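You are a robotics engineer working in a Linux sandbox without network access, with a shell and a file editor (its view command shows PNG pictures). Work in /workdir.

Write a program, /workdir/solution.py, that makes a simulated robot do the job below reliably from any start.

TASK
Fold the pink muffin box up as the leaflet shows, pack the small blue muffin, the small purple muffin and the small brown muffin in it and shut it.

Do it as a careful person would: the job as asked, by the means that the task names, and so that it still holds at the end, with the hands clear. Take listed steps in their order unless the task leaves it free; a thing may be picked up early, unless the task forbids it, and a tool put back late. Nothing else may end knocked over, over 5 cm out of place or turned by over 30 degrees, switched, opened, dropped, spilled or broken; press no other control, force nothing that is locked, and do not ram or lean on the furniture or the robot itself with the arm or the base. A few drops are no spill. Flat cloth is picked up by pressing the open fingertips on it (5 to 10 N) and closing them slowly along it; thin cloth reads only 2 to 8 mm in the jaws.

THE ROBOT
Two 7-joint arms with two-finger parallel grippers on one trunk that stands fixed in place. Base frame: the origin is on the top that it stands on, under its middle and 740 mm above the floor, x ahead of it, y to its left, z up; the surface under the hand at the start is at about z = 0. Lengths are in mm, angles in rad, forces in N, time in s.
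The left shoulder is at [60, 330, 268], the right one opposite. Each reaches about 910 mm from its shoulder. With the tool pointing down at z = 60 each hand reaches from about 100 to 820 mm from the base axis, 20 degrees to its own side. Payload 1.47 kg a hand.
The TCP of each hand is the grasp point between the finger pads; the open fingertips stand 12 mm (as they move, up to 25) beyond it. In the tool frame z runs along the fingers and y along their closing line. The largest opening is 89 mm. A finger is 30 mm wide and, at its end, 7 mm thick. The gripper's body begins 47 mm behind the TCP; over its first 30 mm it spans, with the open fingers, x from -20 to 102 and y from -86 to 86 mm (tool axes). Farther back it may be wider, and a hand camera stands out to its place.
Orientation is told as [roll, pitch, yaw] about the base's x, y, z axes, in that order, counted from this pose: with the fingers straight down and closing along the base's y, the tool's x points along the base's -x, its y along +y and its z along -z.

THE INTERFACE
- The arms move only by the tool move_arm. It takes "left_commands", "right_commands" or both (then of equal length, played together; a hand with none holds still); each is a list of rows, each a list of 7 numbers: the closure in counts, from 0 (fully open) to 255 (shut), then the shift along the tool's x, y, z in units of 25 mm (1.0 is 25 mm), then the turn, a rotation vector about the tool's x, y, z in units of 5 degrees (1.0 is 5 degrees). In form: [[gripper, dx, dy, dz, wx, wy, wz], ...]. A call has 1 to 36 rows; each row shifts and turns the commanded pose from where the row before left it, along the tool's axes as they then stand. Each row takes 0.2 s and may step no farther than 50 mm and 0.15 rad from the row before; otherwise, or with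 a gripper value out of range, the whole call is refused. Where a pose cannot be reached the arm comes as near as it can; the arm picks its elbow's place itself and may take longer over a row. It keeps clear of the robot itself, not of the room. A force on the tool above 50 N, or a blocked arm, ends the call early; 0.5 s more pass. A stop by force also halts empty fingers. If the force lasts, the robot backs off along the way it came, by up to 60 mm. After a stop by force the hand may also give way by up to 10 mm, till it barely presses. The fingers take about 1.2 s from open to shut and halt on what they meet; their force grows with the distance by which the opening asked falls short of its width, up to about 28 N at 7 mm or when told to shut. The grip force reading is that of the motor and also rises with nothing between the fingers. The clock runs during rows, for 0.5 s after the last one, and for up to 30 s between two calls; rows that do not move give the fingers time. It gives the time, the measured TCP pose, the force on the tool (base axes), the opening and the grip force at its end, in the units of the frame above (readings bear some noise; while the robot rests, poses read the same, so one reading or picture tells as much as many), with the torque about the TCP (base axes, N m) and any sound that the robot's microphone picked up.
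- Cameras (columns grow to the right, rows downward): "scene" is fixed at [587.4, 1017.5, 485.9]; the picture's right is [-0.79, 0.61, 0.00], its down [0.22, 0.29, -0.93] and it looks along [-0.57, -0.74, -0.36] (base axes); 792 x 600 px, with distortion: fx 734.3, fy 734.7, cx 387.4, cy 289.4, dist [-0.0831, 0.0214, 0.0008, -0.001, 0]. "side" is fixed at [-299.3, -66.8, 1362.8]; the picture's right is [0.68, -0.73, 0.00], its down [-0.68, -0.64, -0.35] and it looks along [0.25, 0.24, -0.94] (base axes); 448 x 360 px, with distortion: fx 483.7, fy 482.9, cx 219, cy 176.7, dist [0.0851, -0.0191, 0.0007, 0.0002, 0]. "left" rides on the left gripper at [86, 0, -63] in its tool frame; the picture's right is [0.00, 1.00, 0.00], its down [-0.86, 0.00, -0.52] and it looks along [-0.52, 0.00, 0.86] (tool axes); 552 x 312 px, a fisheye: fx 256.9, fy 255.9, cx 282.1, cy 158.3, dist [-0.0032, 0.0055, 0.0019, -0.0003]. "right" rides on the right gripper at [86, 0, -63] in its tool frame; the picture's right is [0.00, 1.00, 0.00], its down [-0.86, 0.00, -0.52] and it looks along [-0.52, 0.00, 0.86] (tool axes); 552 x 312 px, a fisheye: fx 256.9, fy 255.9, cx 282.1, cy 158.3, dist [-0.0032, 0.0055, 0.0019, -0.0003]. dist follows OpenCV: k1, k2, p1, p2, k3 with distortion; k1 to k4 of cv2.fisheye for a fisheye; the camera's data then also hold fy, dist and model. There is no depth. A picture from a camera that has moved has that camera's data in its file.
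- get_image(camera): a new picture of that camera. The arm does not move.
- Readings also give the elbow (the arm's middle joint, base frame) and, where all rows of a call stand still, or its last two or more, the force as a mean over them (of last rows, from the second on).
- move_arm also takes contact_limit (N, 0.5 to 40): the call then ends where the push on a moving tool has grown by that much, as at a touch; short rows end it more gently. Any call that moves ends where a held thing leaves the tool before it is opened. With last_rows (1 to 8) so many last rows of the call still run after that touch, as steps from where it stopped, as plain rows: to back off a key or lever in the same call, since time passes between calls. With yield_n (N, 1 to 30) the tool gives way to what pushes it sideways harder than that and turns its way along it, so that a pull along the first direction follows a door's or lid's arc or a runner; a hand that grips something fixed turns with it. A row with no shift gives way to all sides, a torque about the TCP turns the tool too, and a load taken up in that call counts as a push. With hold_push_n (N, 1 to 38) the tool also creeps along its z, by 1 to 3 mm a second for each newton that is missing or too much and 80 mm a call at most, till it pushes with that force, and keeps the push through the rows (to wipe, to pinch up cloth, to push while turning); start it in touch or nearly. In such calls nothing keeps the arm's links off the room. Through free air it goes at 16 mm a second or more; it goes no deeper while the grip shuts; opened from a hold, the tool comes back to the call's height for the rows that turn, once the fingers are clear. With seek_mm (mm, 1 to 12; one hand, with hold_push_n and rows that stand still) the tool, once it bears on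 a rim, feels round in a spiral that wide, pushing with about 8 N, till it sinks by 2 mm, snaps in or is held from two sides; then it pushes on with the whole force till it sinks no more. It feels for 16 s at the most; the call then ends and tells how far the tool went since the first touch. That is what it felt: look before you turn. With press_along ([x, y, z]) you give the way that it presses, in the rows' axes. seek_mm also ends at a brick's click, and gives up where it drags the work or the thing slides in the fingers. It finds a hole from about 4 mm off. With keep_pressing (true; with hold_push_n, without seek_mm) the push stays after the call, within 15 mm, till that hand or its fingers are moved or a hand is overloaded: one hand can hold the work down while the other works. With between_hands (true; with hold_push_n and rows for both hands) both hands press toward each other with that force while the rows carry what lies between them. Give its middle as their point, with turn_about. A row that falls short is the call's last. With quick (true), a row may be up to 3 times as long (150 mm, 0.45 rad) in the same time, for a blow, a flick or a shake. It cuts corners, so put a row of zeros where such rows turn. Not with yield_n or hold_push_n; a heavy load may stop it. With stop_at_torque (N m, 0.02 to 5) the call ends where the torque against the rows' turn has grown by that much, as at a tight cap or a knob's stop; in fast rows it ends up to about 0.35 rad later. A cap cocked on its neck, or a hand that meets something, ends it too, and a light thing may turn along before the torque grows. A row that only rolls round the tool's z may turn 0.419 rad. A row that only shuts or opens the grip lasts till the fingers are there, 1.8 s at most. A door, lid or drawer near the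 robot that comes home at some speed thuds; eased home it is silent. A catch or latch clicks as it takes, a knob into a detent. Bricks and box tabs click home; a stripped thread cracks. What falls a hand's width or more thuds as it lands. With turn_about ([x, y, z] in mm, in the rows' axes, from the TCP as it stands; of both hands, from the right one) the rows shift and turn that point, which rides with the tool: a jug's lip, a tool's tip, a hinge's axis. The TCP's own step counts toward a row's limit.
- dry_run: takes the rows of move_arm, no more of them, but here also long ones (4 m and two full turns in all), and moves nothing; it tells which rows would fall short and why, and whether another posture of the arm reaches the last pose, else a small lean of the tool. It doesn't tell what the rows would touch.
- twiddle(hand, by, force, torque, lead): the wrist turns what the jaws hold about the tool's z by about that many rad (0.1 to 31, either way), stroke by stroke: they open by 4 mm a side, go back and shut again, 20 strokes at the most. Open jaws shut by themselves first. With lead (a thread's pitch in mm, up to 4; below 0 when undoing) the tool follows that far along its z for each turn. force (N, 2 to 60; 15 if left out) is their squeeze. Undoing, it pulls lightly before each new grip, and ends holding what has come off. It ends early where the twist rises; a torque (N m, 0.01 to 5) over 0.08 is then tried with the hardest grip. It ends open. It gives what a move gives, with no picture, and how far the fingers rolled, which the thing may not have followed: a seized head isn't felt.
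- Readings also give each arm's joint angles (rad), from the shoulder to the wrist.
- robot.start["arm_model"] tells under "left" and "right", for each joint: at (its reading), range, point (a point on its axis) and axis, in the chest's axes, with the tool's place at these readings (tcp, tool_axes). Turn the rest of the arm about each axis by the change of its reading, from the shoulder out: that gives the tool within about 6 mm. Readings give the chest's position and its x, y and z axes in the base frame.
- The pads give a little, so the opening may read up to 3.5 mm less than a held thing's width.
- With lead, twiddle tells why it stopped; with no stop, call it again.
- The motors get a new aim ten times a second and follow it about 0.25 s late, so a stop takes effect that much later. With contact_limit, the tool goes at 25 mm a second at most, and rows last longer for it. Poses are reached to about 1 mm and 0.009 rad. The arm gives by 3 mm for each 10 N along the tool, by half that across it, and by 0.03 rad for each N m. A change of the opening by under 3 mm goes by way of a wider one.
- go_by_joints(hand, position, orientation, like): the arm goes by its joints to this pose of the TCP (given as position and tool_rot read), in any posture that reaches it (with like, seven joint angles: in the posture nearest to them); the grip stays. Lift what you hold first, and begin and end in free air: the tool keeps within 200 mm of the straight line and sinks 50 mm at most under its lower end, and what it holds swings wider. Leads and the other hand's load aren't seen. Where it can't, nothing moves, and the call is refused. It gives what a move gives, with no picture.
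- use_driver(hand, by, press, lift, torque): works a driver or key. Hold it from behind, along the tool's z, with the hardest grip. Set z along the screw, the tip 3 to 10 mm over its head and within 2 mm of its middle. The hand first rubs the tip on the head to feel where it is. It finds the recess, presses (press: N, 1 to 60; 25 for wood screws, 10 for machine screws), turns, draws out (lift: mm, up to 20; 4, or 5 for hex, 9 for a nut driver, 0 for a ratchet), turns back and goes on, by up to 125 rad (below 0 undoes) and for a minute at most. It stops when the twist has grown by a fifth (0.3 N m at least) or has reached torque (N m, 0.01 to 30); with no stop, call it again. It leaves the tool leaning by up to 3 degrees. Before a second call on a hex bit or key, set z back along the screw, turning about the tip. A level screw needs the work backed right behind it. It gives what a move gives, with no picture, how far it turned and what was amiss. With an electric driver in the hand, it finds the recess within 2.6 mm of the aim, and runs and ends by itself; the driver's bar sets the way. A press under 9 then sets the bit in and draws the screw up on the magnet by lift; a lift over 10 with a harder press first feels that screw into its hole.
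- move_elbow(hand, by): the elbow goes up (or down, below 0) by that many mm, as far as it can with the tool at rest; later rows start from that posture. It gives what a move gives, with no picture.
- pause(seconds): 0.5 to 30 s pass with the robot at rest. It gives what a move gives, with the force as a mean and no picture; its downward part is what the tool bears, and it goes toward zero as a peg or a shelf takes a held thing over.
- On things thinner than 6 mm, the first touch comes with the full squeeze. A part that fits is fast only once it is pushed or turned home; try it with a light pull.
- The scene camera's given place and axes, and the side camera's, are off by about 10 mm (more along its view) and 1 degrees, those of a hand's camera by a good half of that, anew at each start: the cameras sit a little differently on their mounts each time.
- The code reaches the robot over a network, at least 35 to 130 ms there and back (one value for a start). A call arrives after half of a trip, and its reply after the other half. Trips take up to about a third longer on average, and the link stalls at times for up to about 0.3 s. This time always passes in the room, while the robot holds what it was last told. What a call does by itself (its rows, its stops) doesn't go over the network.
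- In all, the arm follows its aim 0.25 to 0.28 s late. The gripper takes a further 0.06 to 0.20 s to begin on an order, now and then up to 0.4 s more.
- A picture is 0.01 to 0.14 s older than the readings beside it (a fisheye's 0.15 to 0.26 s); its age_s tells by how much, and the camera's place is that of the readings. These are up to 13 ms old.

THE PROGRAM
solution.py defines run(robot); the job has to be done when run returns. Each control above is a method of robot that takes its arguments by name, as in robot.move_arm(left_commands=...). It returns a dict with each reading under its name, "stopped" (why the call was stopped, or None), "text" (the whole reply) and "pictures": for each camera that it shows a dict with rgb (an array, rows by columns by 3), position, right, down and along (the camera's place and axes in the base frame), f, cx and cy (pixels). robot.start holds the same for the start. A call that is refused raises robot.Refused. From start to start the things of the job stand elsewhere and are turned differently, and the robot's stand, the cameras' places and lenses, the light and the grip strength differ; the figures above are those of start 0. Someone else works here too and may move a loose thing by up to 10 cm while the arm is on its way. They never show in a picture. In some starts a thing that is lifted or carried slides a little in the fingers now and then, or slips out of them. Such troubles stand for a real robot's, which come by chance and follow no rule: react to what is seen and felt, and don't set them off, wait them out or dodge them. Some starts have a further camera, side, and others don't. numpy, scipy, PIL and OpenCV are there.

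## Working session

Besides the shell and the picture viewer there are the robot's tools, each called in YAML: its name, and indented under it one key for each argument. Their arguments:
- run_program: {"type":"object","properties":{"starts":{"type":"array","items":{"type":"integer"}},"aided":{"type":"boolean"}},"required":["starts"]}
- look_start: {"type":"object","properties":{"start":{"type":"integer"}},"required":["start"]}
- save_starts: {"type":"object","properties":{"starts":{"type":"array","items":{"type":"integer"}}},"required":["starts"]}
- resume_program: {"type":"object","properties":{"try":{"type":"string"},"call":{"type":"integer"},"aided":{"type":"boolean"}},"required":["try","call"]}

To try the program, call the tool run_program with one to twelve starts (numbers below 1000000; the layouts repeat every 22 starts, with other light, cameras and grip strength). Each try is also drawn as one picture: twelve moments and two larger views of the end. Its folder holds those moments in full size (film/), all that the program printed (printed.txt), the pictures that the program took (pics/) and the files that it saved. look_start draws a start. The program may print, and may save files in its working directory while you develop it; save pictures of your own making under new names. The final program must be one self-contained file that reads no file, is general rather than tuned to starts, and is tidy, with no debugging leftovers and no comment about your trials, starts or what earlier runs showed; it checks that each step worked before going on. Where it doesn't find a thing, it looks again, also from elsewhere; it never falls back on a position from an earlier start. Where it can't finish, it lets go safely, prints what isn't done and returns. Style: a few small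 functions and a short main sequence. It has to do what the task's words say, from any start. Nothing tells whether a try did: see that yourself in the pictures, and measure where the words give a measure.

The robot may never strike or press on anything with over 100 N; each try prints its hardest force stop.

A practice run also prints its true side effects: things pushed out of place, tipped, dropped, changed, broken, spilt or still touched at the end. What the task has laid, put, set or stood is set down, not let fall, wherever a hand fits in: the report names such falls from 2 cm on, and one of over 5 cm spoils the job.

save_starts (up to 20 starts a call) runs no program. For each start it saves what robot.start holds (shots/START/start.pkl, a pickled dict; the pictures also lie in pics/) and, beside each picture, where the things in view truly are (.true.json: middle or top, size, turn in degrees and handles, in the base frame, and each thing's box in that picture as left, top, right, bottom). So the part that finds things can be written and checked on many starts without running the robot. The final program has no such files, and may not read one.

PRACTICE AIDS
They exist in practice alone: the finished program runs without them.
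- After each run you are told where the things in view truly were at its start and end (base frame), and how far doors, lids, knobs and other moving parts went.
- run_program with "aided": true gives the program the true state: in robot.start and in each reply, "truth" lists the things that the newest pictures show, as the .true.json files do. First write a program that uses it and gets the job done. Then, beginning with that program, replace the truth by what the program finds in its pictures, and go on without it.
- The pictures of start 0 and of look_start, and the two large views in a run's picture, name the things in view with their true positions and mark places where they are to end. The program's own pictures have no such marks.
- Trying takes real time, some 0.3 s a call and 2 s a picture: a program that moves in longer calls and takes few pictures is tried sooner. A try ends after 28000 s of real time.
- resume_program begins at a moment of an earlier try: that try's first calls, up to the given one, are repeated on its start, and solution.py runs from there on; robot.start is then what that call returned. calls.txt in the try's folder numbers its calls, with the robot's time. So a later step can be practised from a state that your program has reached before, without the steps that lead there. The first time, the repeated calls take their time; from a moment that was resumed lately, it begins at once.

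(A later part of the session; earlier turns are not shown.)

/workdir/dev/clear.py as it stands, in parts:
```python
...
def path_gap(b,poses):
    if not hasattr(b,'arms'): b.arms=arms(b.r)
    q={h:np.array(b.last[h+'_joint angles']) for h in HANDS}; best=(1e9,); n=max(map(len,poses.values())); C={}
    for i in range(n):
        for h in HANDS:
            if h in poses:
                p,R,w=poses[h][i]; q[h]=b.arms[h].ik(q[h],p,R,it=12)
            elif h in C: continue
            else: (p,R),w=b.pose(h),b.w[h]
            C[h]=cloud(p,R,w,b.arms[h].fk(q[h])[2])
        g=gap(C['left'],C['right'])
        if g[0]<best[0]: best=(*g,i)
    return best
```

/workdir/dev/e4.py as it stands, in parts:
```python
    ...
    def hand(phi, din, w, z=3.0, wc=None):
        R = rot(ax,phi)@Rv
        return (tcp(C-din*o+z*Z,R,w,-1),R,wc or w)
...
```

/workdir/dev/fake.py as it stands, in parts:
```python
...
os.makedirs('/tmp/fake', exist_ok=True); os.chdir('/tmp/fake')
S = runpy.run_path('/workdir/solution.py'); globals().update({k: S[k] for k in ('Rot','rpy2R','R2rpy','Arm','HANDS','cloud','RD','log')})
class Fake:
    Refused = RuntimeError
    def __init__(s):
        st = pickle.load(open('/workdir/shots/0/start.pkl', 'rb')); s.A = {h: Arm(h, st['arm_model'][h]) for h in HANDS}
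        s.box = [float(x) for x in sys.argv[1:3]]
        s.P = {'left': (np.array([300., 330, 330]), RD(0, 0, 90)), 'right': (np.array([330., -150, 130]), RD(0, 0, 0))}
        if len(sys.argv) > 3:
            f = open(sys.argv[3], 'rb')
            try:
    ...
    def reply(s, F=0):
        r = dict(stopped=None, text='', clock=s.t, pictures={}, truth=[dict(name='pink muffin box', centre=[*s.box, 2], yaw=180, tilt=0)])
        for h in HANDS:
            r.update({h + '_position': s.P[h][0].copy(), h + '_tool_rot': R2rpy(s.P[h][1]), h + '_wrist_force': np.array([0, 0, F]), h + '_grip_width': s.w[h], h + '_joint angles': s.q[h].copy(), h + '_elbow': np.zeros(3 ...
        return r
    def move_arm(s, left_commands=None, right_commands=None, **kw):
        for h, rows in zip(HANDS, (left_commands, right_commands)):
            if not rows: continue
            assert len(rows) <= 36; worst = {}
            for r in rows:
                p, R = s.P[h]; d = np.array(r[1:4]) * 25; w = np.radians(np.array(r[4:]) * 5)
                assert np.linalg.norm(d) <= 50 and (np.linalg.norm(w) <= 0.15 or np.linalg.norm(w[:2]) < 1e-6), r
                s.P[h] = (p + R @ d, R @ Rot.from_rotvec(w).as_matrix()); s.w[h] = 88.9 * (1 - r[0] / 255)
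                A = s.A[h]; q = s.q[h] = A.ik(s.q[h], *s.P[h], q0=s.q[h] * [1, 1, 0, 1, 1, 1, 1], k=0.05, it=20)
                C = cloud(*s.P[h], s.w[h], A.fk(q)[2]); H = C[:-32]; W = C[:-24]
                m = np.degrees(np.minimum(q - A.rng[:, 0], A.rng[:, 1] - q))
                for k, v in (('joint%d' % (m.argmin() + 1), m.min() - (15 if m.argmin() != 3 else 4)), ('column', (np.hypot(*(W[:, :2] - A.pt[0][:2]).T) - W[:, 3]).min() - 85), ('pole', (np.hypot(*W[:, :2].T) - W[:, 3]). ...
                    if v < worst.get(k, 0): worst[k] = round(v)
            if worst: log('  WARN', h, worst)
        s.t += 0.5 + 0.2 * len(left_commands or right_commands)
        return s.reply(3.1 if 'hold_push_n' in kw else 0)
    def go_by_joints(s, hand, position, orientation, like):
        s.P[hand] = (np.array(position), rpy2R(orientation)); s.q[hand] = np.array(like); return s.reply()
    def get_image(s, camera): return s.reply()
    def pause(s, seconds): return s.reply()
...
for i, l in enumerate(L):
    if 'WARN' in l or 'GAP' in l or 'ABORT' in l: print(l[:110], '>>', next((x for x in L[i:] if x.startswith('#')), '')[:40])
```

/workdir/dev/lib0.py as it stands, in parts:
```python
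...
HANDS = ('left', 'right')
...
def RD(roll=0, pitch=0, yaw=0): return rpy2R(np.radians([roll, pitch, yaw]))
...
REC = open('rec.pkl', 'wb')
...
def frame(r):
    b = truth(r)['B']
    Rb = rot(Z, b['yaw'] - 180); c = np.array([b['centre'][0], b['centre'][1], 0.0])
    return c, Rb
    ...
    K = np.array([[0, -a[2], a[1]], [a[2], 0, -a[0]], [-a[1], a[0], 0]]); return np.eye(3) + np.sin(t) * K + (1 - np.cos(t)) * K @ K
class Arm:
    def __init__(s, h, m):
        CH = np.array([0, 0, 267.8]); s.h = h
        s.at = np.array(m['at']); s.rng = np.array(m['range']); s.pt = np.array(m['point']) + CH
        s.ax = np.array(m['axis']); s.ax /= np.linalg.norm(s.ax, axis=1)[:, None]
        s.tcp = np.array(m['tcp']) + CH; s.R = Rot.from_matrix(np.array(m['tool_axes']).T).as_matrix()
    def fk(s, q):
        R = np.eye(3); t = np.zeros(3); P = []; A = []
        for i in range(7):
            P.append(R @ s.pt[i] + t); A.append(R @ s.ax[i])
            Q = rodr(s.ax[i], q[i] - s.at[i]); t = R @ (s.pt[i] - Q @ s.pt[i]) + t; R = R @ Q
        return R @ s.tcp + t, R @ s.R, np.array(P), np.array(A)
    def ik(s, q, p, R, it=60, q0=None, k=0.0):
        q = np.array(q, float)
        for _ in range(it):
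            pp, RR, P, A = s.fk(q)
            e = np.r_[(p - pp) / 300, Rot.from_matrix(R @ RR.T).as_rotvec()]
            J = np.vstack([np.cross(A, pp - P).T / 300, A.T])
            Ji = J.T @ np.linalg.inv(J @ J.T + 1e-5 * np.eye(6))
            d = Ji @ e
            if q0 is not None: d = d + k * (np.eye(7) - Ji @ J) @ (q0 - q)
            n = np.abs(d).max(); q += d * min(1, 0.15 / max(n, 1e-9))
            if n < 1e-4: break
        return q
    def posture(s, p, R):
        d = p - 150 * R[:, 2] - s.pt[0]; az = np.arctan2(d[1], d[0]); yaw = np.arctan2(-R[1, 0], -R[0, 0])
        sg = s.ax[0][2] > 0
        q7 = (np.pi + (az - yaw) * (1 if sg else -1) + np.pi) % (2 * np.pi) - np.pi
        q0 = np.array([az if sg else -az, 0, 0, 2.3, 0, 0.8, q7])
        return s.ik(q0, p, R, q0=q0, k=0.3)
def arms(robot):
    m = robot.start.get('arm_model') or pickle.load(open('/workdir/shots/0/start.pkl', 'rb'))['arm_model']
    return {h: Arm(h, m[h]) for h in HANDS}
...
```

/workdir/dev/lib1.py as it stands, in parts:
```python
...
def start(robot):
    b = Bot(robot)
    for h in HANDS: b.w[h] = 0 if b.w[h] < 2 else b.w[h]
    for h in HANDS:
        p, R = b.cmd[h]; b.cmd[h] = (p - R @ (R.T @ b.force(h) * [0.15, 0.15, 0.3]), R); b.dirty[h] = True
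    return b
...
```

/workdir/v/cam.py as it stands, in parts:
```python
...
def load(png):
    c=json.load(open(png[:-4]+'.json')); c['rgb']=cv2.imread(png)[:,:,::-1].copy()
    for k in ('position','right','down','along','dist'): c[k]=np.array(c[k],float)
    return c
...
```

View /workdir/v/m.png

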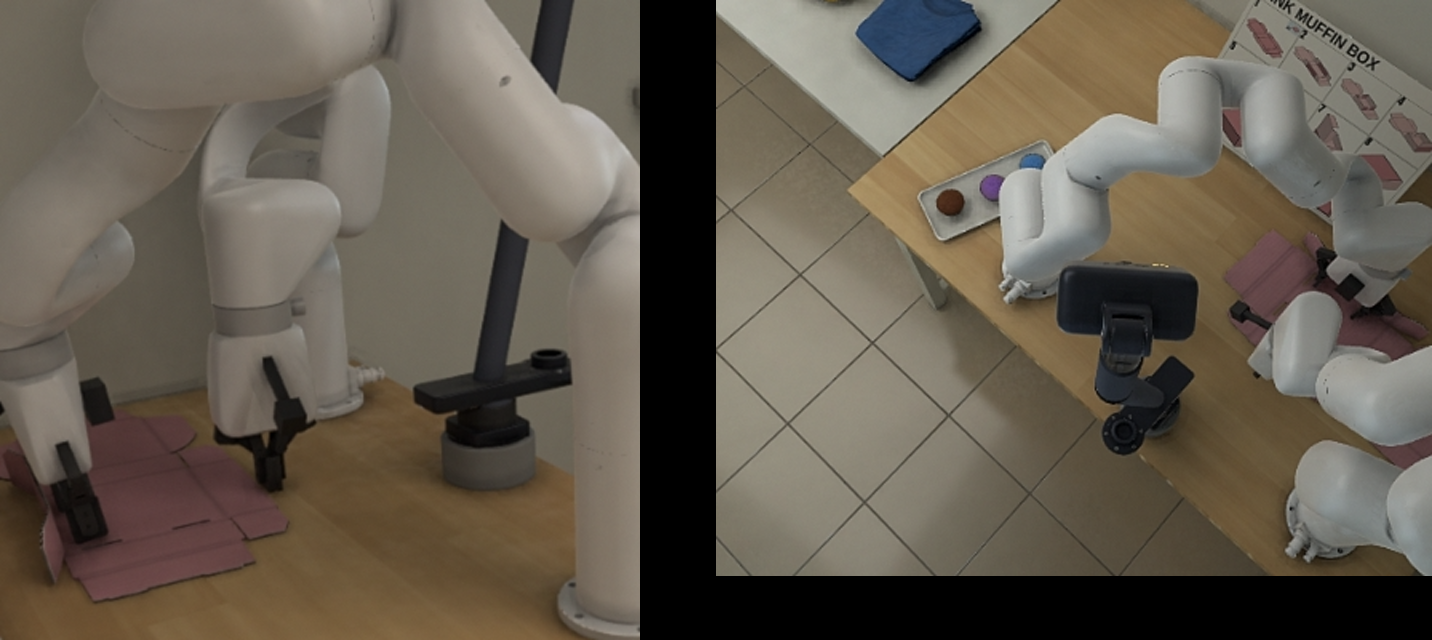

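```bash
cd /workdir; python3 - <<'E'
import pickle,numpy as np,glob
np.set_printoptions(precision=1,suppress=True,linewidth=200)
for n in range(20):
    s=pickle.load(open(f'shots/{n}/start.pkl','rb'))
    print(n,np.array(s['left_position']),np.degrees(s['left_tool_rot']),round(np.degrees(s['left_joint angles'][6])),np.array(s['right_position']),np.degrees(s['right_tool_rot']),round(np.degrees(s['right_joint angles'][6])))
seen=set()
for r in ('027','028','029','032'):
    f=open(f'runs/{r}_start0/rec.pkl','rb')
    try:
        while 1:
            n,x=pickle.load(f)
            if x.get('stopped') and x['stopped'][22:50] not in seen: seen.add(x['stopped'][22:50]); print(repr(x['stopped']))
            if r=='029' and n==2: print([k for k in x if k!='truth']); print(x['text'][-500:])
    except EOFError: pass
E
```

```text
0 [ 67.8 730.3 283.1] [0. 0. 0.] 91 [388.   52.8 262.8] [0. 0. 0.] -130
1 [ 68.3 730.2 342.9] [0. 0. 0.] 92 [462.8  14.5 329.8] [0. 0. 0.] -138
2 [ 68.  730.4 333.4] [0. 0. 0.] 92 [388.5  49.1 303.4] [0. 0. 0.] -131
3 [382.2 261.1 336.4] [0. 0. 0.] -155 [ 372.7 -120.6  297.5] [0. 0. 0.] -139
4 [ 67.9 730.1 267.3] [0. 0. 0.] 91 [462.4  20.7 288.2] [0. 0. 0.] -138
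5 [476.4 241.9 239.8] [ 0.  -0.1  0.1] -145 [ 362.  -149.3  316.4] [0. 0. 0.] -138
6 [ 67.9 730.5 307.9] [0. 0. 0.] 92 [384.7  74.5 314. ] [0. 0. 0.] -128
7 [411.5 211.8 295.4] [0. 0. 0.] -156 [ 615.7 -111.4  243.1] [0. 0. 0.] -145
8 [392.  245.9 325.3] [0. 0. 0.] -141 [554.5 -95.1 267.3] [0. 0. 0.] -148
9 [ 68.5 730.3 342.5] [0. 0. 0.] 92 [390.6  28.1 268.1] [0. 0. 0.] -133
10 [ 68.4 730.5 342.6] [0. 0. 0.] 91 [386.   67.  262.2] [0. 0. 0.] -129
11 [ 68.  730.4 327.1] [0. 0. 0.] 92 [388.2  52.1 326.3] [0. 0. 0.] -130
12 [421.1 192.1 274.3] [0. 0. 0.] -155 [ 408.8 -216.8  272.8] [0. 0. 0.] -138
13 [ 68.2 730.3 287.1] [0. 0. 0.] 92 [460.9  40.  259.7] [0. 0. 0.] -136
14 [ 68.1 730.5 342.6] [0. 0. 0.] 92 [461.5  33.8 280.2] [ 0.  -0.1  0. ] -137
15 [281.7 663.4 240.2] [0. 0. 0.] 129 [383.2 -80.4 336.4] [0. 0. 0.] -141
16 [408.6 217.6 257.1] [ 0.  -0.1  0.1] -131 [ 571.2 -103.2  258.9] [0. 0. 0.] -145
17 [ 68.3 730.5 342.6] [0. 0. 0.] 92 [389.8  36.7 240.3] [0. 0. 0.] -132
18 [ 68.  730.6 314.3] [0. 0. 0.] 92 [386.   66.7 276.3] [0. 0. 0.] -129
19 [ 68.4 730.4 342.4] [0. 0. 0.] 92 [520.9  10.9 263.5] [0. 0. 0.] -138
"stopped in row 3 (right hand): the force on the tool changed by as much as was asked; the commanded pose now lies on the row's line, as far along as the tool got"
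'stopped in row 5 (left hand): the held thing left the tool; the commanded pose is now the measured one'
'stopped in row 3 (right hand): the held thing left the tool; the commanded pose is now the measured one'
'stopped in row 9 (left hand): the force on the tool passed its limit at 53 N (the readings are from after the stop); the commanded pose is now the measured one'
['stopped', 'text', 'clock', 'left_position', 'left_tool_rot', 'left_wrist_force', 'left_mean force', 'left_moment', 'left_grip_width', 'left_grip_force', 'left_joint angles', 'left_elbow', 'right_position', 'right_tool_rot', 'right_wrist_force', 'right_mean force', 'right_moment', 'right_grip_width', 'right_grip_force', 'right_joint angles', 'right_elbow', "left joints allow a turn about the tool's z of", 'chest position', 'chest axes']
ion: [337.3, -24.9, 120.8]
right_tool_rot: [0.003, -0.25, 1.494]
right_wrist_force: [-0.1, 0.6, 0.4]
right_mean force: [-0.04, -0.23, 0.06]
right_moment: [0.0, -0.02, 0.01]
right_grip_width: 69.8
right_grip_force: 0.1
right_joint angles: [0.119, -0.15, 0.675, 2.564, 0.497, 0.559, 2.039]
right_elbow: [53.0, -295.8, 562.1]
left joints allow a turn about the tool's z of: [4.363, -2.443]
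chest position: [-0.2, -0.1, 267.8]
chest axes: [[1.0, 0.0, 0.0002], [0.0, 1.0, 0.0001], [-0.0002, -0.0001, 1.0]]
```

```bash
mkdir -p /workdir/sol; cd /workdir; cat > sol/a_motion.py <<'E'
"""Folds the pink muffin box, packs the three muffins in it and shuts it.

Lengths are in mm, angles in degrees, forces in N.
A hand's pose is an array: x, y, z of the TCP, yaw, lean toward x, lean toward y, opening.
The box's frame lies in the middle of its floor; v runs to the front wall and u across.
"""
import re

import cv2
import numpy as np
from scipy.optimize import least_squares
from scipy.spatial.transform import Rotation

UP = np.array([0.0, 0.0, 1.0])
TOOL_DOWN = np.diag([-1.0, 1.0, -1.0])
WIDEST = 88.9
GIVE = np.array([0.15, 0.15, 0.3])  # mm per N along the tool's axes
SHOULDERS = {"left": (60, 330), "right": (60, -330)}


class Trouble(Exception):
    """A step did not work."""


# ---------------------------------------------------------------- geometry

def unit(angle):
    return np.array([np.cos(np.radians(angle)), np.sin(np.radians(angle))])


def turned(*vector):
    return Rotation.from_rotvec(vector, degrees=True).as_matrix()


def tool_axes(pose):
    return turned(-pose[5], pose[4], 0) @ turned(0, 0, pose[3]) @ TOOL_DOWN


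def tip_reach(opening):
    """How far the fingertips stand beyond the TCP."""
    return np.sqrt(55 ** 2 - (opening / 2 - 9) ** 2) - 29.7


def fingertips(pose):
    return pose[:3] + tool_axes(pose)[:, 2] * tip_reach(pose[6])


def shifted(pose, by, opening=None):
    return np.r_[pose[:3] + by, pose[3:6], pose[6] if opening is None else opening]


def read_pose(reply, name, yaw_near):
    axes = Rotation.from_euler("xyz", reply[name + "_tool_rot"]).as_matrix()
    slant = np.hypot(*axes[:2, 2])
    lean = axes[:2, 2] * np.degrees(np.arctan2(slant, axes[2, 2])) / max(slant, 1e-9)
    spin = turned(lean[1], -lean[0], 0) @ axes
    yaw = np.degrees(np.arctan2(spin[1, 0], spin[0, 0]))
    yaw += 360 * round((yaw_near - yaw) / 360)
    return np.r_[reply[name + "_position"], yaw, lean, np.clip(reply[name + "_grip_width"], 0, WIDEST)]


class Frame:
    """A place on the table. The yaws of hands count from hand_yaw."""

    def __init__(self, x, y, yaw=0.0, hand_yaw=None):
        self.origin, self.yaw, self.axes = np.array([x, y, 0.0]), yaw, turned(0, 0, yaw)
        self.hand_yaw = yaw if hand_yaw is None else hand_yaw

    def way(self, u, v, z=0):
        return self.axes @ np.array([u, v, z], float)

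    def point(self, u, v, z=0):
        return self.origin + self.way(u, v, z)

    def local(self, point):
        return self.axes.T @ (point - self.origin)

    def part(self, u, v, turn=0):
        return Frame(*self.point(u, v)[:2], self.yaw + turn, self.hand_yaw)

    def pose(self, u, v, z, yaw, lean=(0, 0), opening=0, edge=0):
        """The pose with the fingertips at (u, v, z); edge picks a point along their closing line, toward +u."""
        pose = np.r_[0, 0, 0, self.hand_yaw + yaw, self.way(*lean)[:2], opening]
        axes = tool_axes(pose)
        across = edge * np.sign(axes[:, 1] @ self.axes[:, 0])
        pose[:3] = self.point(u, v, z) - axes @ [0, across, tip_reach(opening)]
        return pose


BASE = Frame(0, 0)


# ------------------------------------------------------------------ motion

def trace(start, goals, step, turn):
    path = []
    for goal in goals:
        change = goal - start
        count = np.ceil(max(np.linalg.norm(change[:3]) / step, np.linalg.norm(change[3:6]) / turn, 1))
        path += [start + change * (i + 1) / count for i in range(int(count))]
        start = goal
    return path


def rows_along(start, path):
    rows = []
    for pose in path:
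        back = tool_axes(start).T
        spin = Rotation.from_matrix(back @ tool_axes(pose)).as_rotvec(degrees=True)
        closure = np.clip(255 * (1 - pose[6] / WIDEST), 0, 255)
        rows.append(np.r_[closure, back @ (pose[:3] - start[:3]) / 25, spin / 5].tolist())
        start = pose
    return rows


class Hand:
    """One arm. aim is the pose that it is told to hold, pose the one that it reads."""

    def __init__(self, robot, name):
        self.robot, self.name = robot, name
        x, y = np.array(robot.start[name + "_position"][:2]) - SHOULDERS[name]
        roll = 180 + np.degrees(robot.start[name + "_joint angles"][6])
        self.read(robot.start, np.degrees(np.arctan2(y, x)) + (roll if name == "left" else -roll))
        self.aim, self.unsure = self.pose, True

    def read(self, reply, yaw_near):
        self.reply = reply
        self.pose = read_pose(reply, self.name, yaw_near)
        self.force = np.array(reply.get(self.name + "_mean force", reply[self.name + "_wrist_force"]))

    def play(self, path, options):
        """Run one call and keep track of the aim. Returns the number of rows that ran."""
        reply = self.robot.move_arm(**{self.name + "_commands": rows_along(self.aim, path)}, **options)
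        row = re.search(r"row (\d+)", reply["stopped"] or "")
        count = min(int(row.group(1)), len(path)) if row else len(path)
        self.aim = path[count - 1].copy()
        self.read(reply, self.aim[3])
        if reply["stopped"] or "hold_push_n" in options:
            axes = tool_axes(self.pose)
            self.aim[:3] = self.pose[:3] - axes @ (GIVE * (axes.T @ self.force))
            if reply["stopped"]:
                self.aim[3:6] = self.pose[3:6]
            self.unsure = True
        elif np.linalg.norm(self.force) < 2:
            self.aim[:6] += (self.pose - self.aim)[:6] * (0.9 if self.unsure else 0.5)
            self.unsure = False
        return count

    def move(self, *goals, step=40, turn=7, rest=0, **options):
        """Go through the poses. Returns whether a contact_limit ended the move."""
        path = trace(self.aim, goals, step, turn) + [goals[-1]] * rest
        while path:
            path = path[self.play(path[:36], options):]
            stopped = self.reply["stopped"] or ""
            if "as much as was asked" in stopped:
                return True
            if stopped and "left the tool" not in stopped:
                raise Trouble(f"the {self.name} hand was {stopped}")
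            if "out of reach" in self.reply["text"] and np.linalg.norm((self.pose - self.aim)[:3]) > 8:
                raise Trouble(f"the {self.name} hand cannot reach its place")
            if stopped and not path:
                path = [goals[-1]]
        return False

    def feel(self, goal, limit=3, step=2.5):
        return self.move(goal, step=step, contact_limit=limit)

    def push(self, way, force, *goals, step=40, rest=3, **options):
        along = tool_axes(self.aim).T @ way / np.linalg.norm(way)
        self.move(*(goals or [self.aim]), step=step, rest=rest, hold_push_n=force,
                  press_along=along.tolist(), **options)

    def rise(self, height=100):
        """Lift the fingertips straight up to this height."""
        gain = max(height - fingertips(self.pose)[2], 10)
        self.move(shifted(self.aim, 10 * UP), shifted(self.aim, gain * UP), step=25)

    def hold_down(self, frame, u, v, yaw, force, lean=(0, 0), opening=70, z=3):
        """Press the work on the table, and keep pressing until this hand moves again."""
        over = z + 5 + 15 * np.sin(np.radians(np.hypot(*lean)))
        self.move(frame.pose(u, v, 100, yaw, lean, opening), frame.pose(u, v, over, yaw, lean, opening))
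        self.push(-UP, force, keep_pressing=True)
        if self.force[2] < 0.4 * force or abs(fingertips(self.pose)[2] - z) > 10:
            raise Trouble(f"the {self.name} hand does not bear on the box")


E
cat > sol/c_fold.py <<'E'
# ----------------------------------------------------------------- folding
# A crease is a Frame on the fold line whose u points out along the flat panel.

def lift_panel(hand, crease, length, yaw, force=14, room=9, top=75):
    """Push on a flat panel's edge, so that friction carries it up round its crease.

    Returns the crease where the edge was felt.
    """
    def at(u, z):
        return crease.pose(u, 0, z, yaw, edge=-6)

    def arc(angle):
        out, up = unit(angle)
        return crease.way(out, 0, up) * (length - 1)

    hand.move(at(length + room, 95), at(length + room, 10), at(length + 9, 7))
    if not hand.feel(at(length + 9, -6), step=2) or fingertips(hand.pose)[2] > 2.4 + TABLE_PLAY:
        raise Trouble("the fingertips did not reach the table beside a panel")
    hand.push(-arc(0), force, shifted(hand.aim, crease.way(-6, 0, -1.2)), step=3, rest=4)
    error = crease.local(fingertips(hand.pose))[0] - 6 - length
    if abs(error) > 9:
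        raise Trouble("a panel's edge was not felt where it was seen")
    for first, last, middle in ((3, 20, 3), (20, 45, 32), (45, top, (45 + top) / 2)):
        angles = np.linspace(first, last, int((last - first) / 3) + 1)[1:]
        hand.push(-arc(middle), force, *[shifted(hand.aim, arc(a) - arc(first)) for a in angles], rest=1)
        if np.linalg.norm(hand.force) < 0.25 * force:
            raise Trouble("a panel slipped off the finger")
    free = shifted(hand.aim, arc(top) * 9 / length)
    hand.move(free, shifted(free, crease.way(length + 10 - length * unit(top)[0], 0)), step=7, rest=1)
    return crease.part(error, 0)


def fold_over(hand, crease, length, yaw, top, leans=(10, 30)):
    """Bend a half raised panel far over: it springs back by about half."""
    def at(angle):
        out, up = unit(angle)
        lean = np.interp(angle, (45, 130), leans)
        radius = length - 13
        return crease.pose(radius * out + 1.5 * up, 0, 1.5 + radius * up - 1.5 * out, yaw, (lean, 0), edge=-6)

    hand.move(crease.pose(length + 6, 0, 0.35 * length, yaw, (leans[0], 0), edge=-6), step=15)
    hand.move(*[at(a) for a in np.linspace(45, top, 16)], step=6, rest=3)
    away = shifted(at(70), crease.way(25, 0))
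    hand.move(*[at(a) for a in np.arange(top - 10, 69, -10)], away, step=9)
    hand.move(crease.pose(length - 5, 0, 110, yaw))


def fold_ear(hand, box, side, end, yaw, lean=0):
    """Sweep an ear round with one finger, then pinch it against its side wall."""
    def at(angle, room=0):
        along, across = unit(angle)
        offset = 1.5 + room + 6.5 * abs(along) + 15 * abs(across)
        pad = 83 - 35 * across + offset * along
        opening = max(np.interp(angle, (20, 70, 100, 170), (70, 100, 100, 78)) - pad, 0)
        tilt = np.interp(angle, (-40, 70), (lean, 0))
        v = 78 + 35 * along + offset * across
        return box.pose(side * (pad + opening / 2), end * v, 12, yaw, (tilt, 0), opening)

    hand.move(shifted(at(-40, 6), 85 * UP), at(-40, 6))
    hand.move(*[at(a) for a in np.linspace(-40, 170, 22)], step=10, rest=4)
    free = box.pose(side * 50, end * 42, 12, yaw, opening=76)
    hand.move(free, step=2.5, rest=2)
    hand.move(shifted(free, 85 * UP))


def roll_inner_wall(hand, crease, yaw):
    """Stand the front wall up with one finger and curl the inner wall over the ears with the other."""
    def jaw(u, z, opening, lean):
        return crease.pose(u, 0, z, yaw, (lean, 0), opening, edge=opening / 2)

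    def curl(angle, lean):
        inward, down = unit(angle)
        opening = (1.5 + 35 * inward + 1.5 * down) / unit(lean)[0]
        return jaw(1.5, 59.5 - 35 * down + 1.5 * inward - opening * unit(lean)[1], opening, lean)

    hand.move(jaw(64, 100, 70, 30), jaw(64, 22, 70, 30))
    hand.move(*[jaw(1.5 + 44 * unit(a)[0], 44 * unit(a)[1] - 1, 70, np.interp(a, (35, 90), (30, 45)))
                for a in range(35, 91, 5)], rest=2)
    hand.move(curl(-25, 45), step=4, rest=3)
    hand.move(curl(0, 33), curl(20, 22), curl(40, 10), step=4, turn=3, rest=2)
    hand.move(curl(55, 3), curl(70, 0), curl(82, 0), step=2, turn=3, rest=2)
    hand.move(shifted(jaw(1.5, 20, 9, 0), 0, opening=0), rest=4)
    if hand.pose[6] > 14:
        raise Trouble("the inner wall did not go down")


TABLE_PLAY = 0.6


def fold_sides(left, right, box):
    right.hold_down(box, -58, 0, 0, 30, opening=80)
    left.move(box.pose(130, 120, 140, 90))
    crease = lift_panel(left, box.part(76.5, 0), 51, 90)
    fold_over(left, crease, 51, 90, 172)
    right.rise()
    right.move(box.pose(-135, 20, 105, -90))
    left.hold_down(box, 50, 20, 180, 30, lean=(8, 0), opening=80)
    crease = lift_panel(right, box.part(-76.5, 20, 180), 51, -90)
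    fold_over(right, crease, 51, -90, 172)
    left.rise()


def fold_ears(left, right, box):
    left.hold_down(box, 0, 160, 90, 15)
    fold_ear(right, box, -1, -1, -90, lean=12)
    fold_ear(right, box, 1, -1, -90)
    left.rise()
    right.move(box.pose(20, -150, 100, -180, opening=70))
    right.hold_down(box, 20, -150, -270, 15)
    fold_ear(left, box, 1, 1, 90)
    fold_ear(left, box, -1, 1, 90)
    left.move(box.pose(0, 200, 110, 180))
    right.rise()


def fold_front(left, right, box):
    right.hold_down(box, 0, -40, -270, 35, lean=(0, -14))
    crease = lift_panel(left, box.part(0, 136, 90), 51, 180, force=16)
    fold_over(left, crease, 51, 180, 160)
    crease = lift_panel(left, box.part(0, 81.5, 90), 60, 180, room=32)
    roll_inner_wall(left, crease.part(0, -42), 180)
    right.rise(120)
    return crease.part(-81.5, 0, -90)


def lock_tabs(left, right, box):
    left.move(shifted(left.aim, 0, opening=8), rest=3)
    right.move(box.pose(0, -100, 125, -225), box.pose(-20, -110, 125, -160), box.pose(-50, -110, 125, -90),
               box.pose(-65, 20, 110, -90, (-28, 0)), box.pose(-55, 78, 85, -90, (-28, 0)),
               box.pose(-55, 78, 66, -90, (-28, 0)))
    for force in (15, 25, 37):
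        right.push(-UP, force, rest=5, keep_pressing=True)
    left.move(shifted(left.aim, 0, opening=0), rest=4)
    left.move(shifted(left.aim, 0, opening=30), rest=4)
    right.rise()
    right.move(box.pose(-65, 20, 110, -90, (-28, 0)), box.pose(0, -100, 130, -90))
    left.rise()


E
cat > dev/hook.py <<'E'

# ================= dev instrumentation =================
import pickle, sys, os
np.set_printoptions(precision=1, suppress=True, linewidth=200)
Rot = Rotation; tipz = tip_reach; HANDS = ('left', 'right')
LOG = open('log.txt', 'w'); REC = open('rec.pkl', 'wb')
def log(*a): print(*a, file=LOG, flush=True)
SHORT = {'back wall':'BW','front wall':'FW','inner wall':'IW','wall top':'WT','left back ear':'LBE','left front ear':'LFE','left side':'LS','right back ear':'RBE','right front ear':'RFE','right side':'RS','lid':'LID','lid flap':'FL','left lid wing':'LW','right lid wing':'RW'}
def truth(r): return {t['name'].replace('pink muffin box', 'B').strip(): t for t in r.get('truth', [])}
def rpy2R(r): return Rot.from_euler('xyz', r).as_matrix() @ TOOL_DOWN
def R2rpy(R): return Rot.from_matrix(R @ TOOL_DOWN).as_euler('xyz')
class Spy:
    Refused = None
    def __init__(s, robot):
        s.r = robot; s.start = s.last = robot.start; s.n = 0; s.Refused = robot.Refused; s.seen = {}; s.T = truth(s.last); s.check = True
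        m = robot.start.get('arm_model') or pickle.load(open('/workdir/shots/0/start.pkl', 'rb'))['arm_model']
        s.arms = {h: Arm(h, m[h]) for h in HANDS}
    def state(s, r):
        T = truth(r); s.T.update(T); b = T.get('B'); S = {}
        if b: S['B'] = '(%.0f,%.0f y%.1f%s)' % (*b['centre'][:2], b['yaw'] % 360 - 180, ' t%.0f' % b['tilt'] if b['tilt'] > 1 else '')
        for n, t in sorted(T.items()):
            if 'now' in t: S[SHORT.get(n[2:], n)] = '%.0f' % (t['now'] if abs(t['now']) > 1.5 else 0); s.seen.setdefault(SHORT.get(n[2:], n), '0')
            elif 'small' in n: S[n.split()[1][:2]] = '(%.0f,%.0f,%.0f%s)' % (*t['centre'], ' t%.0f' % t['tilt'] if t['tilt'] > 4 else '')
            elif 'leaflet' in n: S['leaf'] = '(%.0f,%.0f y%.0f%s)' % (*t['centre'][:2], t['yaw'], ' t%.0f' % t['tilt'] if t['tilt'] > 1 else '')
        out = ' '.join(k + v for k, v in S.items() if s.seen.get(k) != v); s.seen.update(S); return out
    def tag(s):
        f = sys._getframe(2)
        while f and (f.f_code.co_name in ('play', 'move', 'feel', 'push', 'move_arm', 'get_image', 'done', 'move_both', 'picture')): f = f.f_back
        return f.f_code.co_name
    def done(s, r, what):
        s.n += 1; s.last = r if 'left_position' in r else s.last
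        pickle.dump((s.n, {k: v for k, v in r.items() if k != 'pictures'}), REC); REC.flush()
        st = (r.get('stopped') or '').replace('the force on the tool changed by as much as was asked', 'TOUCH').replace('stopped in ', '').split('; the comm')[0].replace(' (right hand)', '').replace(' (left hand)', '').replace('the held thing left the tool', 'LEFT')
        extra = ' '.join(l for l in r.get('text', '').split('\n') if 'sound' in l or 'short by' in l or 'hear' in l or 'leant' in l or 'click' in l or 'thud' in l)
        log(' '.join(('#%d %s %s %s | %s %s' % (s.n, s.tag(), what, st, s.state(r), extra)).split()))
        return r
    def move_arm(s, **kw):
        P = {}
        for h in HANDS:
            if kw.get(h + '_commands'):
                p, R = np.array(s.last[h + '_position']), rpy2R(s.last[h + '_tool_rot']); P[h] = []
                for r in kw[h + '_commands']:
                    p = p + R @ (np.array(r[1:4]) * 25); R = R @ Rot.from_rotvec(np.radians(r[4:]) * 5).as_matrix(); P[h].append((p, R, WIDEST * (1 - r[0] / 255)))
        if s.check:
            g = path_gap(s, P)
            if g[0] < 20: log('  GAP %.0f' % g[0], g[1], g[2], 'row', g[3])
        r = s.r.move_arm(**kw); what = ''
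        for h in P:
            q = read_pose(r, h, 0); F = np.array(r.get(h + '_mean force', r[h + '_wrist_force']))
            what += '%s%s w%.0f%s ' % (h[0].upper(), fingertips(q).round(1), q[6], ' F%s' % F.round().astype(int) if np.linalg.norm(F) > 1.7 else '')
        return s.done(r, what)
    def get_image(s, camera): return s.done(s.r.get_image(camera=camera), 'pic ' + camera)
    def pause(s, seconds): return s.done(s.r.pause(seconds=seconds), 'pause')
def true_box(robot):
    b = robot.T['B']; return Frame(*b['centre'][:2], b['yaw'] % 360 - 180)
def run(robot):
    spy = Spy(robot)
    try: main(spy)
    except Trouble as e:
        log('TROUBLE', e); spy.get_image('scene')
def rodr(a, t):
    K = np.array([[0, -a[2], a[1]], [a[2], 0, -a[0]], [-a[1], a[0], 0]]); return np.eye(3) + np.sin(t) * K + (1 - np.cos(t)) * K @ K
E
python3 - <<'E'
s=open('/workdir/dev/lib0.py').read()
a=s[s.index('class Arm:'):s.index('def arms(robot)')]
c=open('/workdir/dev/clear.py').read()
c=c.replace("    if not hasattr(b,'arms'): b.arms=arms(b.r)\n","").replace("else: (p,R),w=b.pose(h),b.w[h]","else: p,R,w=np.array(b.last[h+'_position']),rpy2R(b.last[h+'_tool_rot']),b.last[h+'_grip_width']").replace("for i in range(n):","for i in sorted({*range(0,n,2),n-1}):")
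open('/workdir/dev/hook.py','a').write(a+c)
f=open('/workdir/dev/fake.py').read()
f=f.replace("'cloud','RD','log')","'cloud','log','tool_axes')").replace("class Fake:","def RD(a,b,c): return tool_axes([0,0,0,c,0,0])\nclass Fake:")
f=f.replace("""                s.P[h] = (p + R @ d,""","""                if 'contact_limit' in kw and (p + R @ [0, 0, S['tip_reach'](s.w[h])])[2] < 1:
                    r = s.reply(); r['stopped'] = 'stopped in row 1: the force on the tool changed by as much as was asked'; return r
                s.P[h] = (p + R @ d,""").replace("s.reply(3.1 if 'hold_push_n' in kw else 0)","s.reply(kw.get('hold_push_n', 0))")
f=f.replace("yaw=180, tilt=0)]","yaw=180, tilt=0), dict(name='box leaflet', centre=[410, s.box[1], 133], yaw=-90, tilt=0)]").replace("or 'ABORT' in l","or 'TROUBLE' in l")
f=f.replace("""            if worst: log""","""            if 'press_along' in kw:
                p, R = s.P[h]; s.P[h] = (p + R @ np.array(kw['press_along']) * kw['hold_push_n'] * 0.2, R) if 0 else (p, R)
            if worst: log""").replace("h + '_wrist_force': np.array([0, 0, F])","h + '_wrist_force': np.array([0, 0, F * 0.45])")
f=f.replace("    def get_image(s, camera)","    def get_image(s, camera=0)")
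open('/workdir/dev/fake.py','w').write(f)
E
cat > dev/mk <<'E'
#!/bin/bash
cd /workdir; cat sol/*.py dev/hook.py dev/$1.py > solution.py; python3 -m py_compile solution.py
E
cat > dev/f1.py <<'E'
def slide_blank(right, robot, goal):
    for k in range(5):
        robot.get_image('side'); box = true_box(robot)
        d = goal.origin - box.origin
        if np.linalg.norm(d) < 4 and abs(box.yaw) < 2: break
        v = np.clip(-box.origin[1], -70, 50)
        u = np.clip(190 - box.origin[0], 0, 100)
        right.hold_down(box, u, v, -90, 10, opening=88)
        for j in range(3):
            box = true_box(robot); tip = box.local(fingertips(right.pose))
            d = goal.point(*tip) - box.point(*tip)
            g = shifted(right.aim, d * 1.25); g[3] += np.clip(-box.yaw * 1.5, -25, 25)
            right.push(-UP, 10, g, step=10, rest=1)
        right.rise()
def main(robot):
    left, right = Hand(robot, 'left'), Hand(robot, 'right')
    left.move(shifted(left.aim, (345 - left.aim[2]) * UP), BASE.pose(330, 330, 320, 180))
    right.move(shifted(right.aim, (345 - right.aim[2]) * UP))
    robot.get_image('side'); t = robot.T['box leaflet']
    leaf = Frame(*t['centre'][:2], t['yaw'] + 90)
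    y = leaf.origin[1]
    right.move(BASE.pose(leaf.origin[0] - 135, y, 320, -180 if y < 0 else 0, opening=80))
    right.move(BASE.pose(leaf.origin[0] - 135, y, 25, -180 if y < 0 else 0, opening=80))
    right.move(BASE.pose(490, y, 25, -180 if y < 0 else 0, opening=80), step=15)
    right.move(BASE.pose(400, y, 110, -180 if y < 0 else 0, opening=80))
    slide_blank(right, robot, Frame(335, -135))
    fold_sides(left, right, true_box(robot))
    robot.get_image('side')
    fold_ears(left, right, true_box(robot))
    robot.get_image('side')
    box = fold_front(left, right, true_box(robot))
    lock_tabs(left, right, box)
    robot.get_image('scene')
E
dev/mk f1;  python3 dev/fake.py 335 -135
```

```text
time 228
  WARN right {'joint4': -3} >> #43 fold_ear R[ 262.7 -180.4 12. ] w11 |
  GAP 18 [ 351.  -104.5  220.     0. ] [ 348.9 -122.   222.     0. ] row 3 >> #101 rise L[377. -53.5 100. ] w30 |
```

```bash
cd /workdir; ls; ls dev sol v; cat sol/a_motion.py
```

```text
__pycache__
dev
pics
runs
shots
sol
solution.py
start0
v
dev:
clear.py
e1.py
e10.py
e11.py
e12.py
e13.py
e14.py
e15.py
e16.py
e17.py
e18.py
e19.py
e2.py
e20.py
e21.py
e22.py
e3.py
e4.py
e5.py
e6.py
e7.py
e8.py
e9.py
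f1.py
fake.py
hook.py
lg
lib0.py
lib1.py
mk

sol:
a_motion.py
c_fold.py

v:
a.png
cam.py
gripper.png
kin.py
leaflet.png
m.png
mont.py
scenes.png
sides.png
"""Folds the pink muffin box, packs the three muffins in it and shuts it.

Lengths are in mm, angles in degrees, forces in N.
A hand's pose is an array: x, y, z of the TCP, yaw, lean toward x, lean toward y, opening.
The box's frame lies in the middle of its floor; v runs to the front wall and u across.
"""
import re

import cv2
import numpy as np
from scipy.optimize import least_squares
from scipy.spatial.transform import Rotation

UP = np.array([0.0, 0.0, 1.0])
TOOL_DOWN = np.diag([-1.0, 1.0, -1.0])
WIDEST = 88.9
GIVE = np.array([0.15, 0.15, 0.3])  # mm per N along the tool's axes
SHOULDERS = {"left": (60, 330), "right": (60, -330)}


class Trouble(Exception):
    """A step did not work."""


# ---------------------------------------------------------------- geometry

def unit(angle):
    return np.array([np.cos(np.radians(angle)), np.sin(np.radians(angle))])


def turned(*vector):
    return Rotation.from_rotvec(vector, degrees=True).as_matrix()


def tool_axes(pose):
    return turned(-pose[5], pose[4], 0) @ turned(0, 0, pose[3]) @ TOOL_DOWN


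def tip_reach(opening):
    """How far the fingertips stand beyond the TCP."""
    return np.sqrt(55 ** 2 - (opening / 2 - 9) ** 2) - 29.7


def fingertips(pose):
    return pose[:3] + tool_axes(pose)[:, 2] * tip_reach(pose[6])


def shifted(pose, by, opening=None):
    return np.r_[pose[:3] + by, pose[3:6], pose[6] if opening is None else opening]


def read_pose(reply, name, yaw_near):
    axes = Rotation.from_euler("xyz", reply[name + "_tool_rot"]).as_matrix()
    slant = np.hypot(*axes[:2, 2])
    lean = axes[:2, 2] * np.degrees(np.arctan2(slant, axes[2, 2])) / max(slant, 1e-9)
    spin = turned(lean[1], -lean[0], 0) @ axes
    yaw = np.degrees(np.arctan2(spin[1, 0], spin[0, 0]))
    yaw += 360 * round((yaw_near - yaw) / 360)
    return np.r_[reply[name + "_position"], yaw, lean, np.clip(reply[name + "_grip_width"], 0, WIDEST)]


class Frame:
    """A place on the table. The yaws of hands count from hand_yaw."""

    def __init__(self, x, y, yaw=0.0, hand_yaw=None):
        self.origin, self.yaw, self.axes = np.array([x, y, 0.0]), yaw, turned(0, 0, yaw)
        self.hand_yaw = yaw if hand_yaw is None else hand_yaw

    def way(self, u, v, z=0):
        return self.axes @ np.array([u, v, z], float)

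    def point(self, u, v, z=0):
        return self.origin + self.way(u, v, z)

    def local(self, point):
        return self.axes.T @ (point - self.origin)

    def part(self, u, v, turn=0):
        return Frame(*self.point(u, v)[:2], self.yaw + turn, self.hand_yaw)

    def pose(self, u, v, z, yaw, lean=(0, 0), opening=0, edge=0):
        """The pose with the fingertips at (u, v, z); edge picks a point along their closing line, toward +u."""
        pose = np.r_[0, 0, 0, self.hand_yaw + yaw, self.way(*lean)[:2], opening]
        axes = tool_axes(pose)
        across = edge * np.sign(axes[:, 1] @ self.axes[:, 0])
        pose[:3] = self.point(u, v, z) - axes @ [0, across, tip_reach(opening)]
        return pose


BASE = Frame(0, 0)


# ------------------------------------------------------------------ motion

def trace(start, goals, step, turn):
    path = []
    for goal in goals:
        change = goal - start
        count = np.ceil(max(np.linalg.norm(change[:3]) / step, np.linalg.norm(change[3:6]) / turn, 1))
        path += [start + change * (i + 1) / count for i in range(int(count))]
        start = goal
    return path


def rows_along(start, path):
    rows = []
    for pose in path:
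        back = tool_axes(start).T
        spin = Rotation.from_matrix(back @ tool_axes(pose)).as_rotvec(degrees=True)
        closure = np.clip(255 * (1 - pose[6] / WIDEST), 0, 255)
        rows.append(np.r_[closure, back @ (pose[:3] - start[:3]) / 25, spin / 5].tolist())
        start = pose
    return rows


class Hand:
    """One arm. aim is the pose that it is told to hold, pose the one that it reads."""

    def __init__(self, robot, name):
        self.robot, self.name = robot, name
        x, y = np.array(robot.start[name + "_position"][:2]) - SHOULDERS[name]
        roll = 180 + np.degrees(robot.start[name + "_joint angles"][6])
        self.read(robot.start, np.degrees(np.arctan2(y, x)) + (roll if name == "left" else -roll))
        self.aim, self.unsure = self.pose, True

    def read(self, reply, yaw_near):
        self.reply = reply
        self.pose = read_pose(reply, self.name, yaw_near)
        self.force = np.array(reply.get(self.name + "_mean force", reply[self.name + "_wrist_force"]))

    def play(self, path, options):
        """Run one call and keep track of the aim. Returns the number of rows that ran."""
        reply = self.robot.move_arm(**{self.name + "_commands": rows_along(self.aim, path)}, **options)
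        row = re.search(r"row (\d+)", reply["stopped"] or "")
        count = min(int(row.group(1)), len(path)) if row else len(path)
        self.aim = path[count - 1].copy()
        self.read(reply, self.aim[3])
        if reply["stopped"] or "hold_push_n" in options:
            axes = tool_axes(self.pose)
            self.aim[:3] = self.pose[:3] - axes @ (GIVE * (axes.T @ self.force))
            if reply["stopped"]:
                self.aim[3:6] = self.pose[3:6]
            self.unsure = True
        elif np.linalg.norm(self.force) < 2:
            self.aim[:6] += (self.pose - self.aim)[:6] * (0.9 if self.unsure else 0.5)
            self.unsure = False
        return count

    def move(self, *goals, step=40, turn=7, rest=0, **options):
        """Go through the poses. Returns whether a contact_limit ended the move."""
        path = trace(self.aim, goals, step, turn) + [goals[-1]] * rest
        while path:
            path = path[self.play(path[:36], options):]
            stopped = self.reply["stopped"] or ""
            if "as much as was asked" in stopped:
                return True
            if stopped and "left the tool" not in stopped:
                raise Trouble(f"the {self.name} hand was {stopped}")
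            if "out of reach" in self.reply["text"] and np.linalg.norm((self.pose - self.aim)[:3]) > 8:
                raise Trouble(f"the {self.name} hand cannot reach its place")
            if stopped and not path:
                path = [goals[-1]]
        return False

    def feel(self, goal, limit=3, step=2.5):
        return self.move(goal, step=step, contact_limit=limit)

    def push(self, way, force, *goals, step=40, rest=3, **options):
        along = tool_axes(self.aim).T @ way / np.linalg.norm(way)
        self.move(*(goals or [self.aim]), step=step, rest=rest, hold_push_n=force,
                  press_along=along.tolist(), **options)

    def rise(self, height=100):
        """Lift the fingertips straight up to this height."""
        gain = max(height - fingertips(self.pose)[2], 10)
        self.move(shifted(self.aim, 10 * UP), shifted(self.aim, gain * UP), step=25)

    def hold_down(self, frame, u, v, yaw, force, lean=(0, 0), opening=70, z=3):
        """Press the work on the table, and keep pressing until this hand moves again."""
        over = z + 5 + 15 * np.sin(np.radians(np.hypot(*lean)))
        self.move(frame.pose(u, v, 100, yaw, lean, opening), frame.pose(u, v, over, yaw, lean, opening))
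        self.push(-UP, force, keep_pressing=True)
        if self.force[2] < 0.4 * force or abs(fingertips(self.pose)[2] - z) > 10:
            raise Trouble(f"the {self.name} hand does not bear on the box")
```

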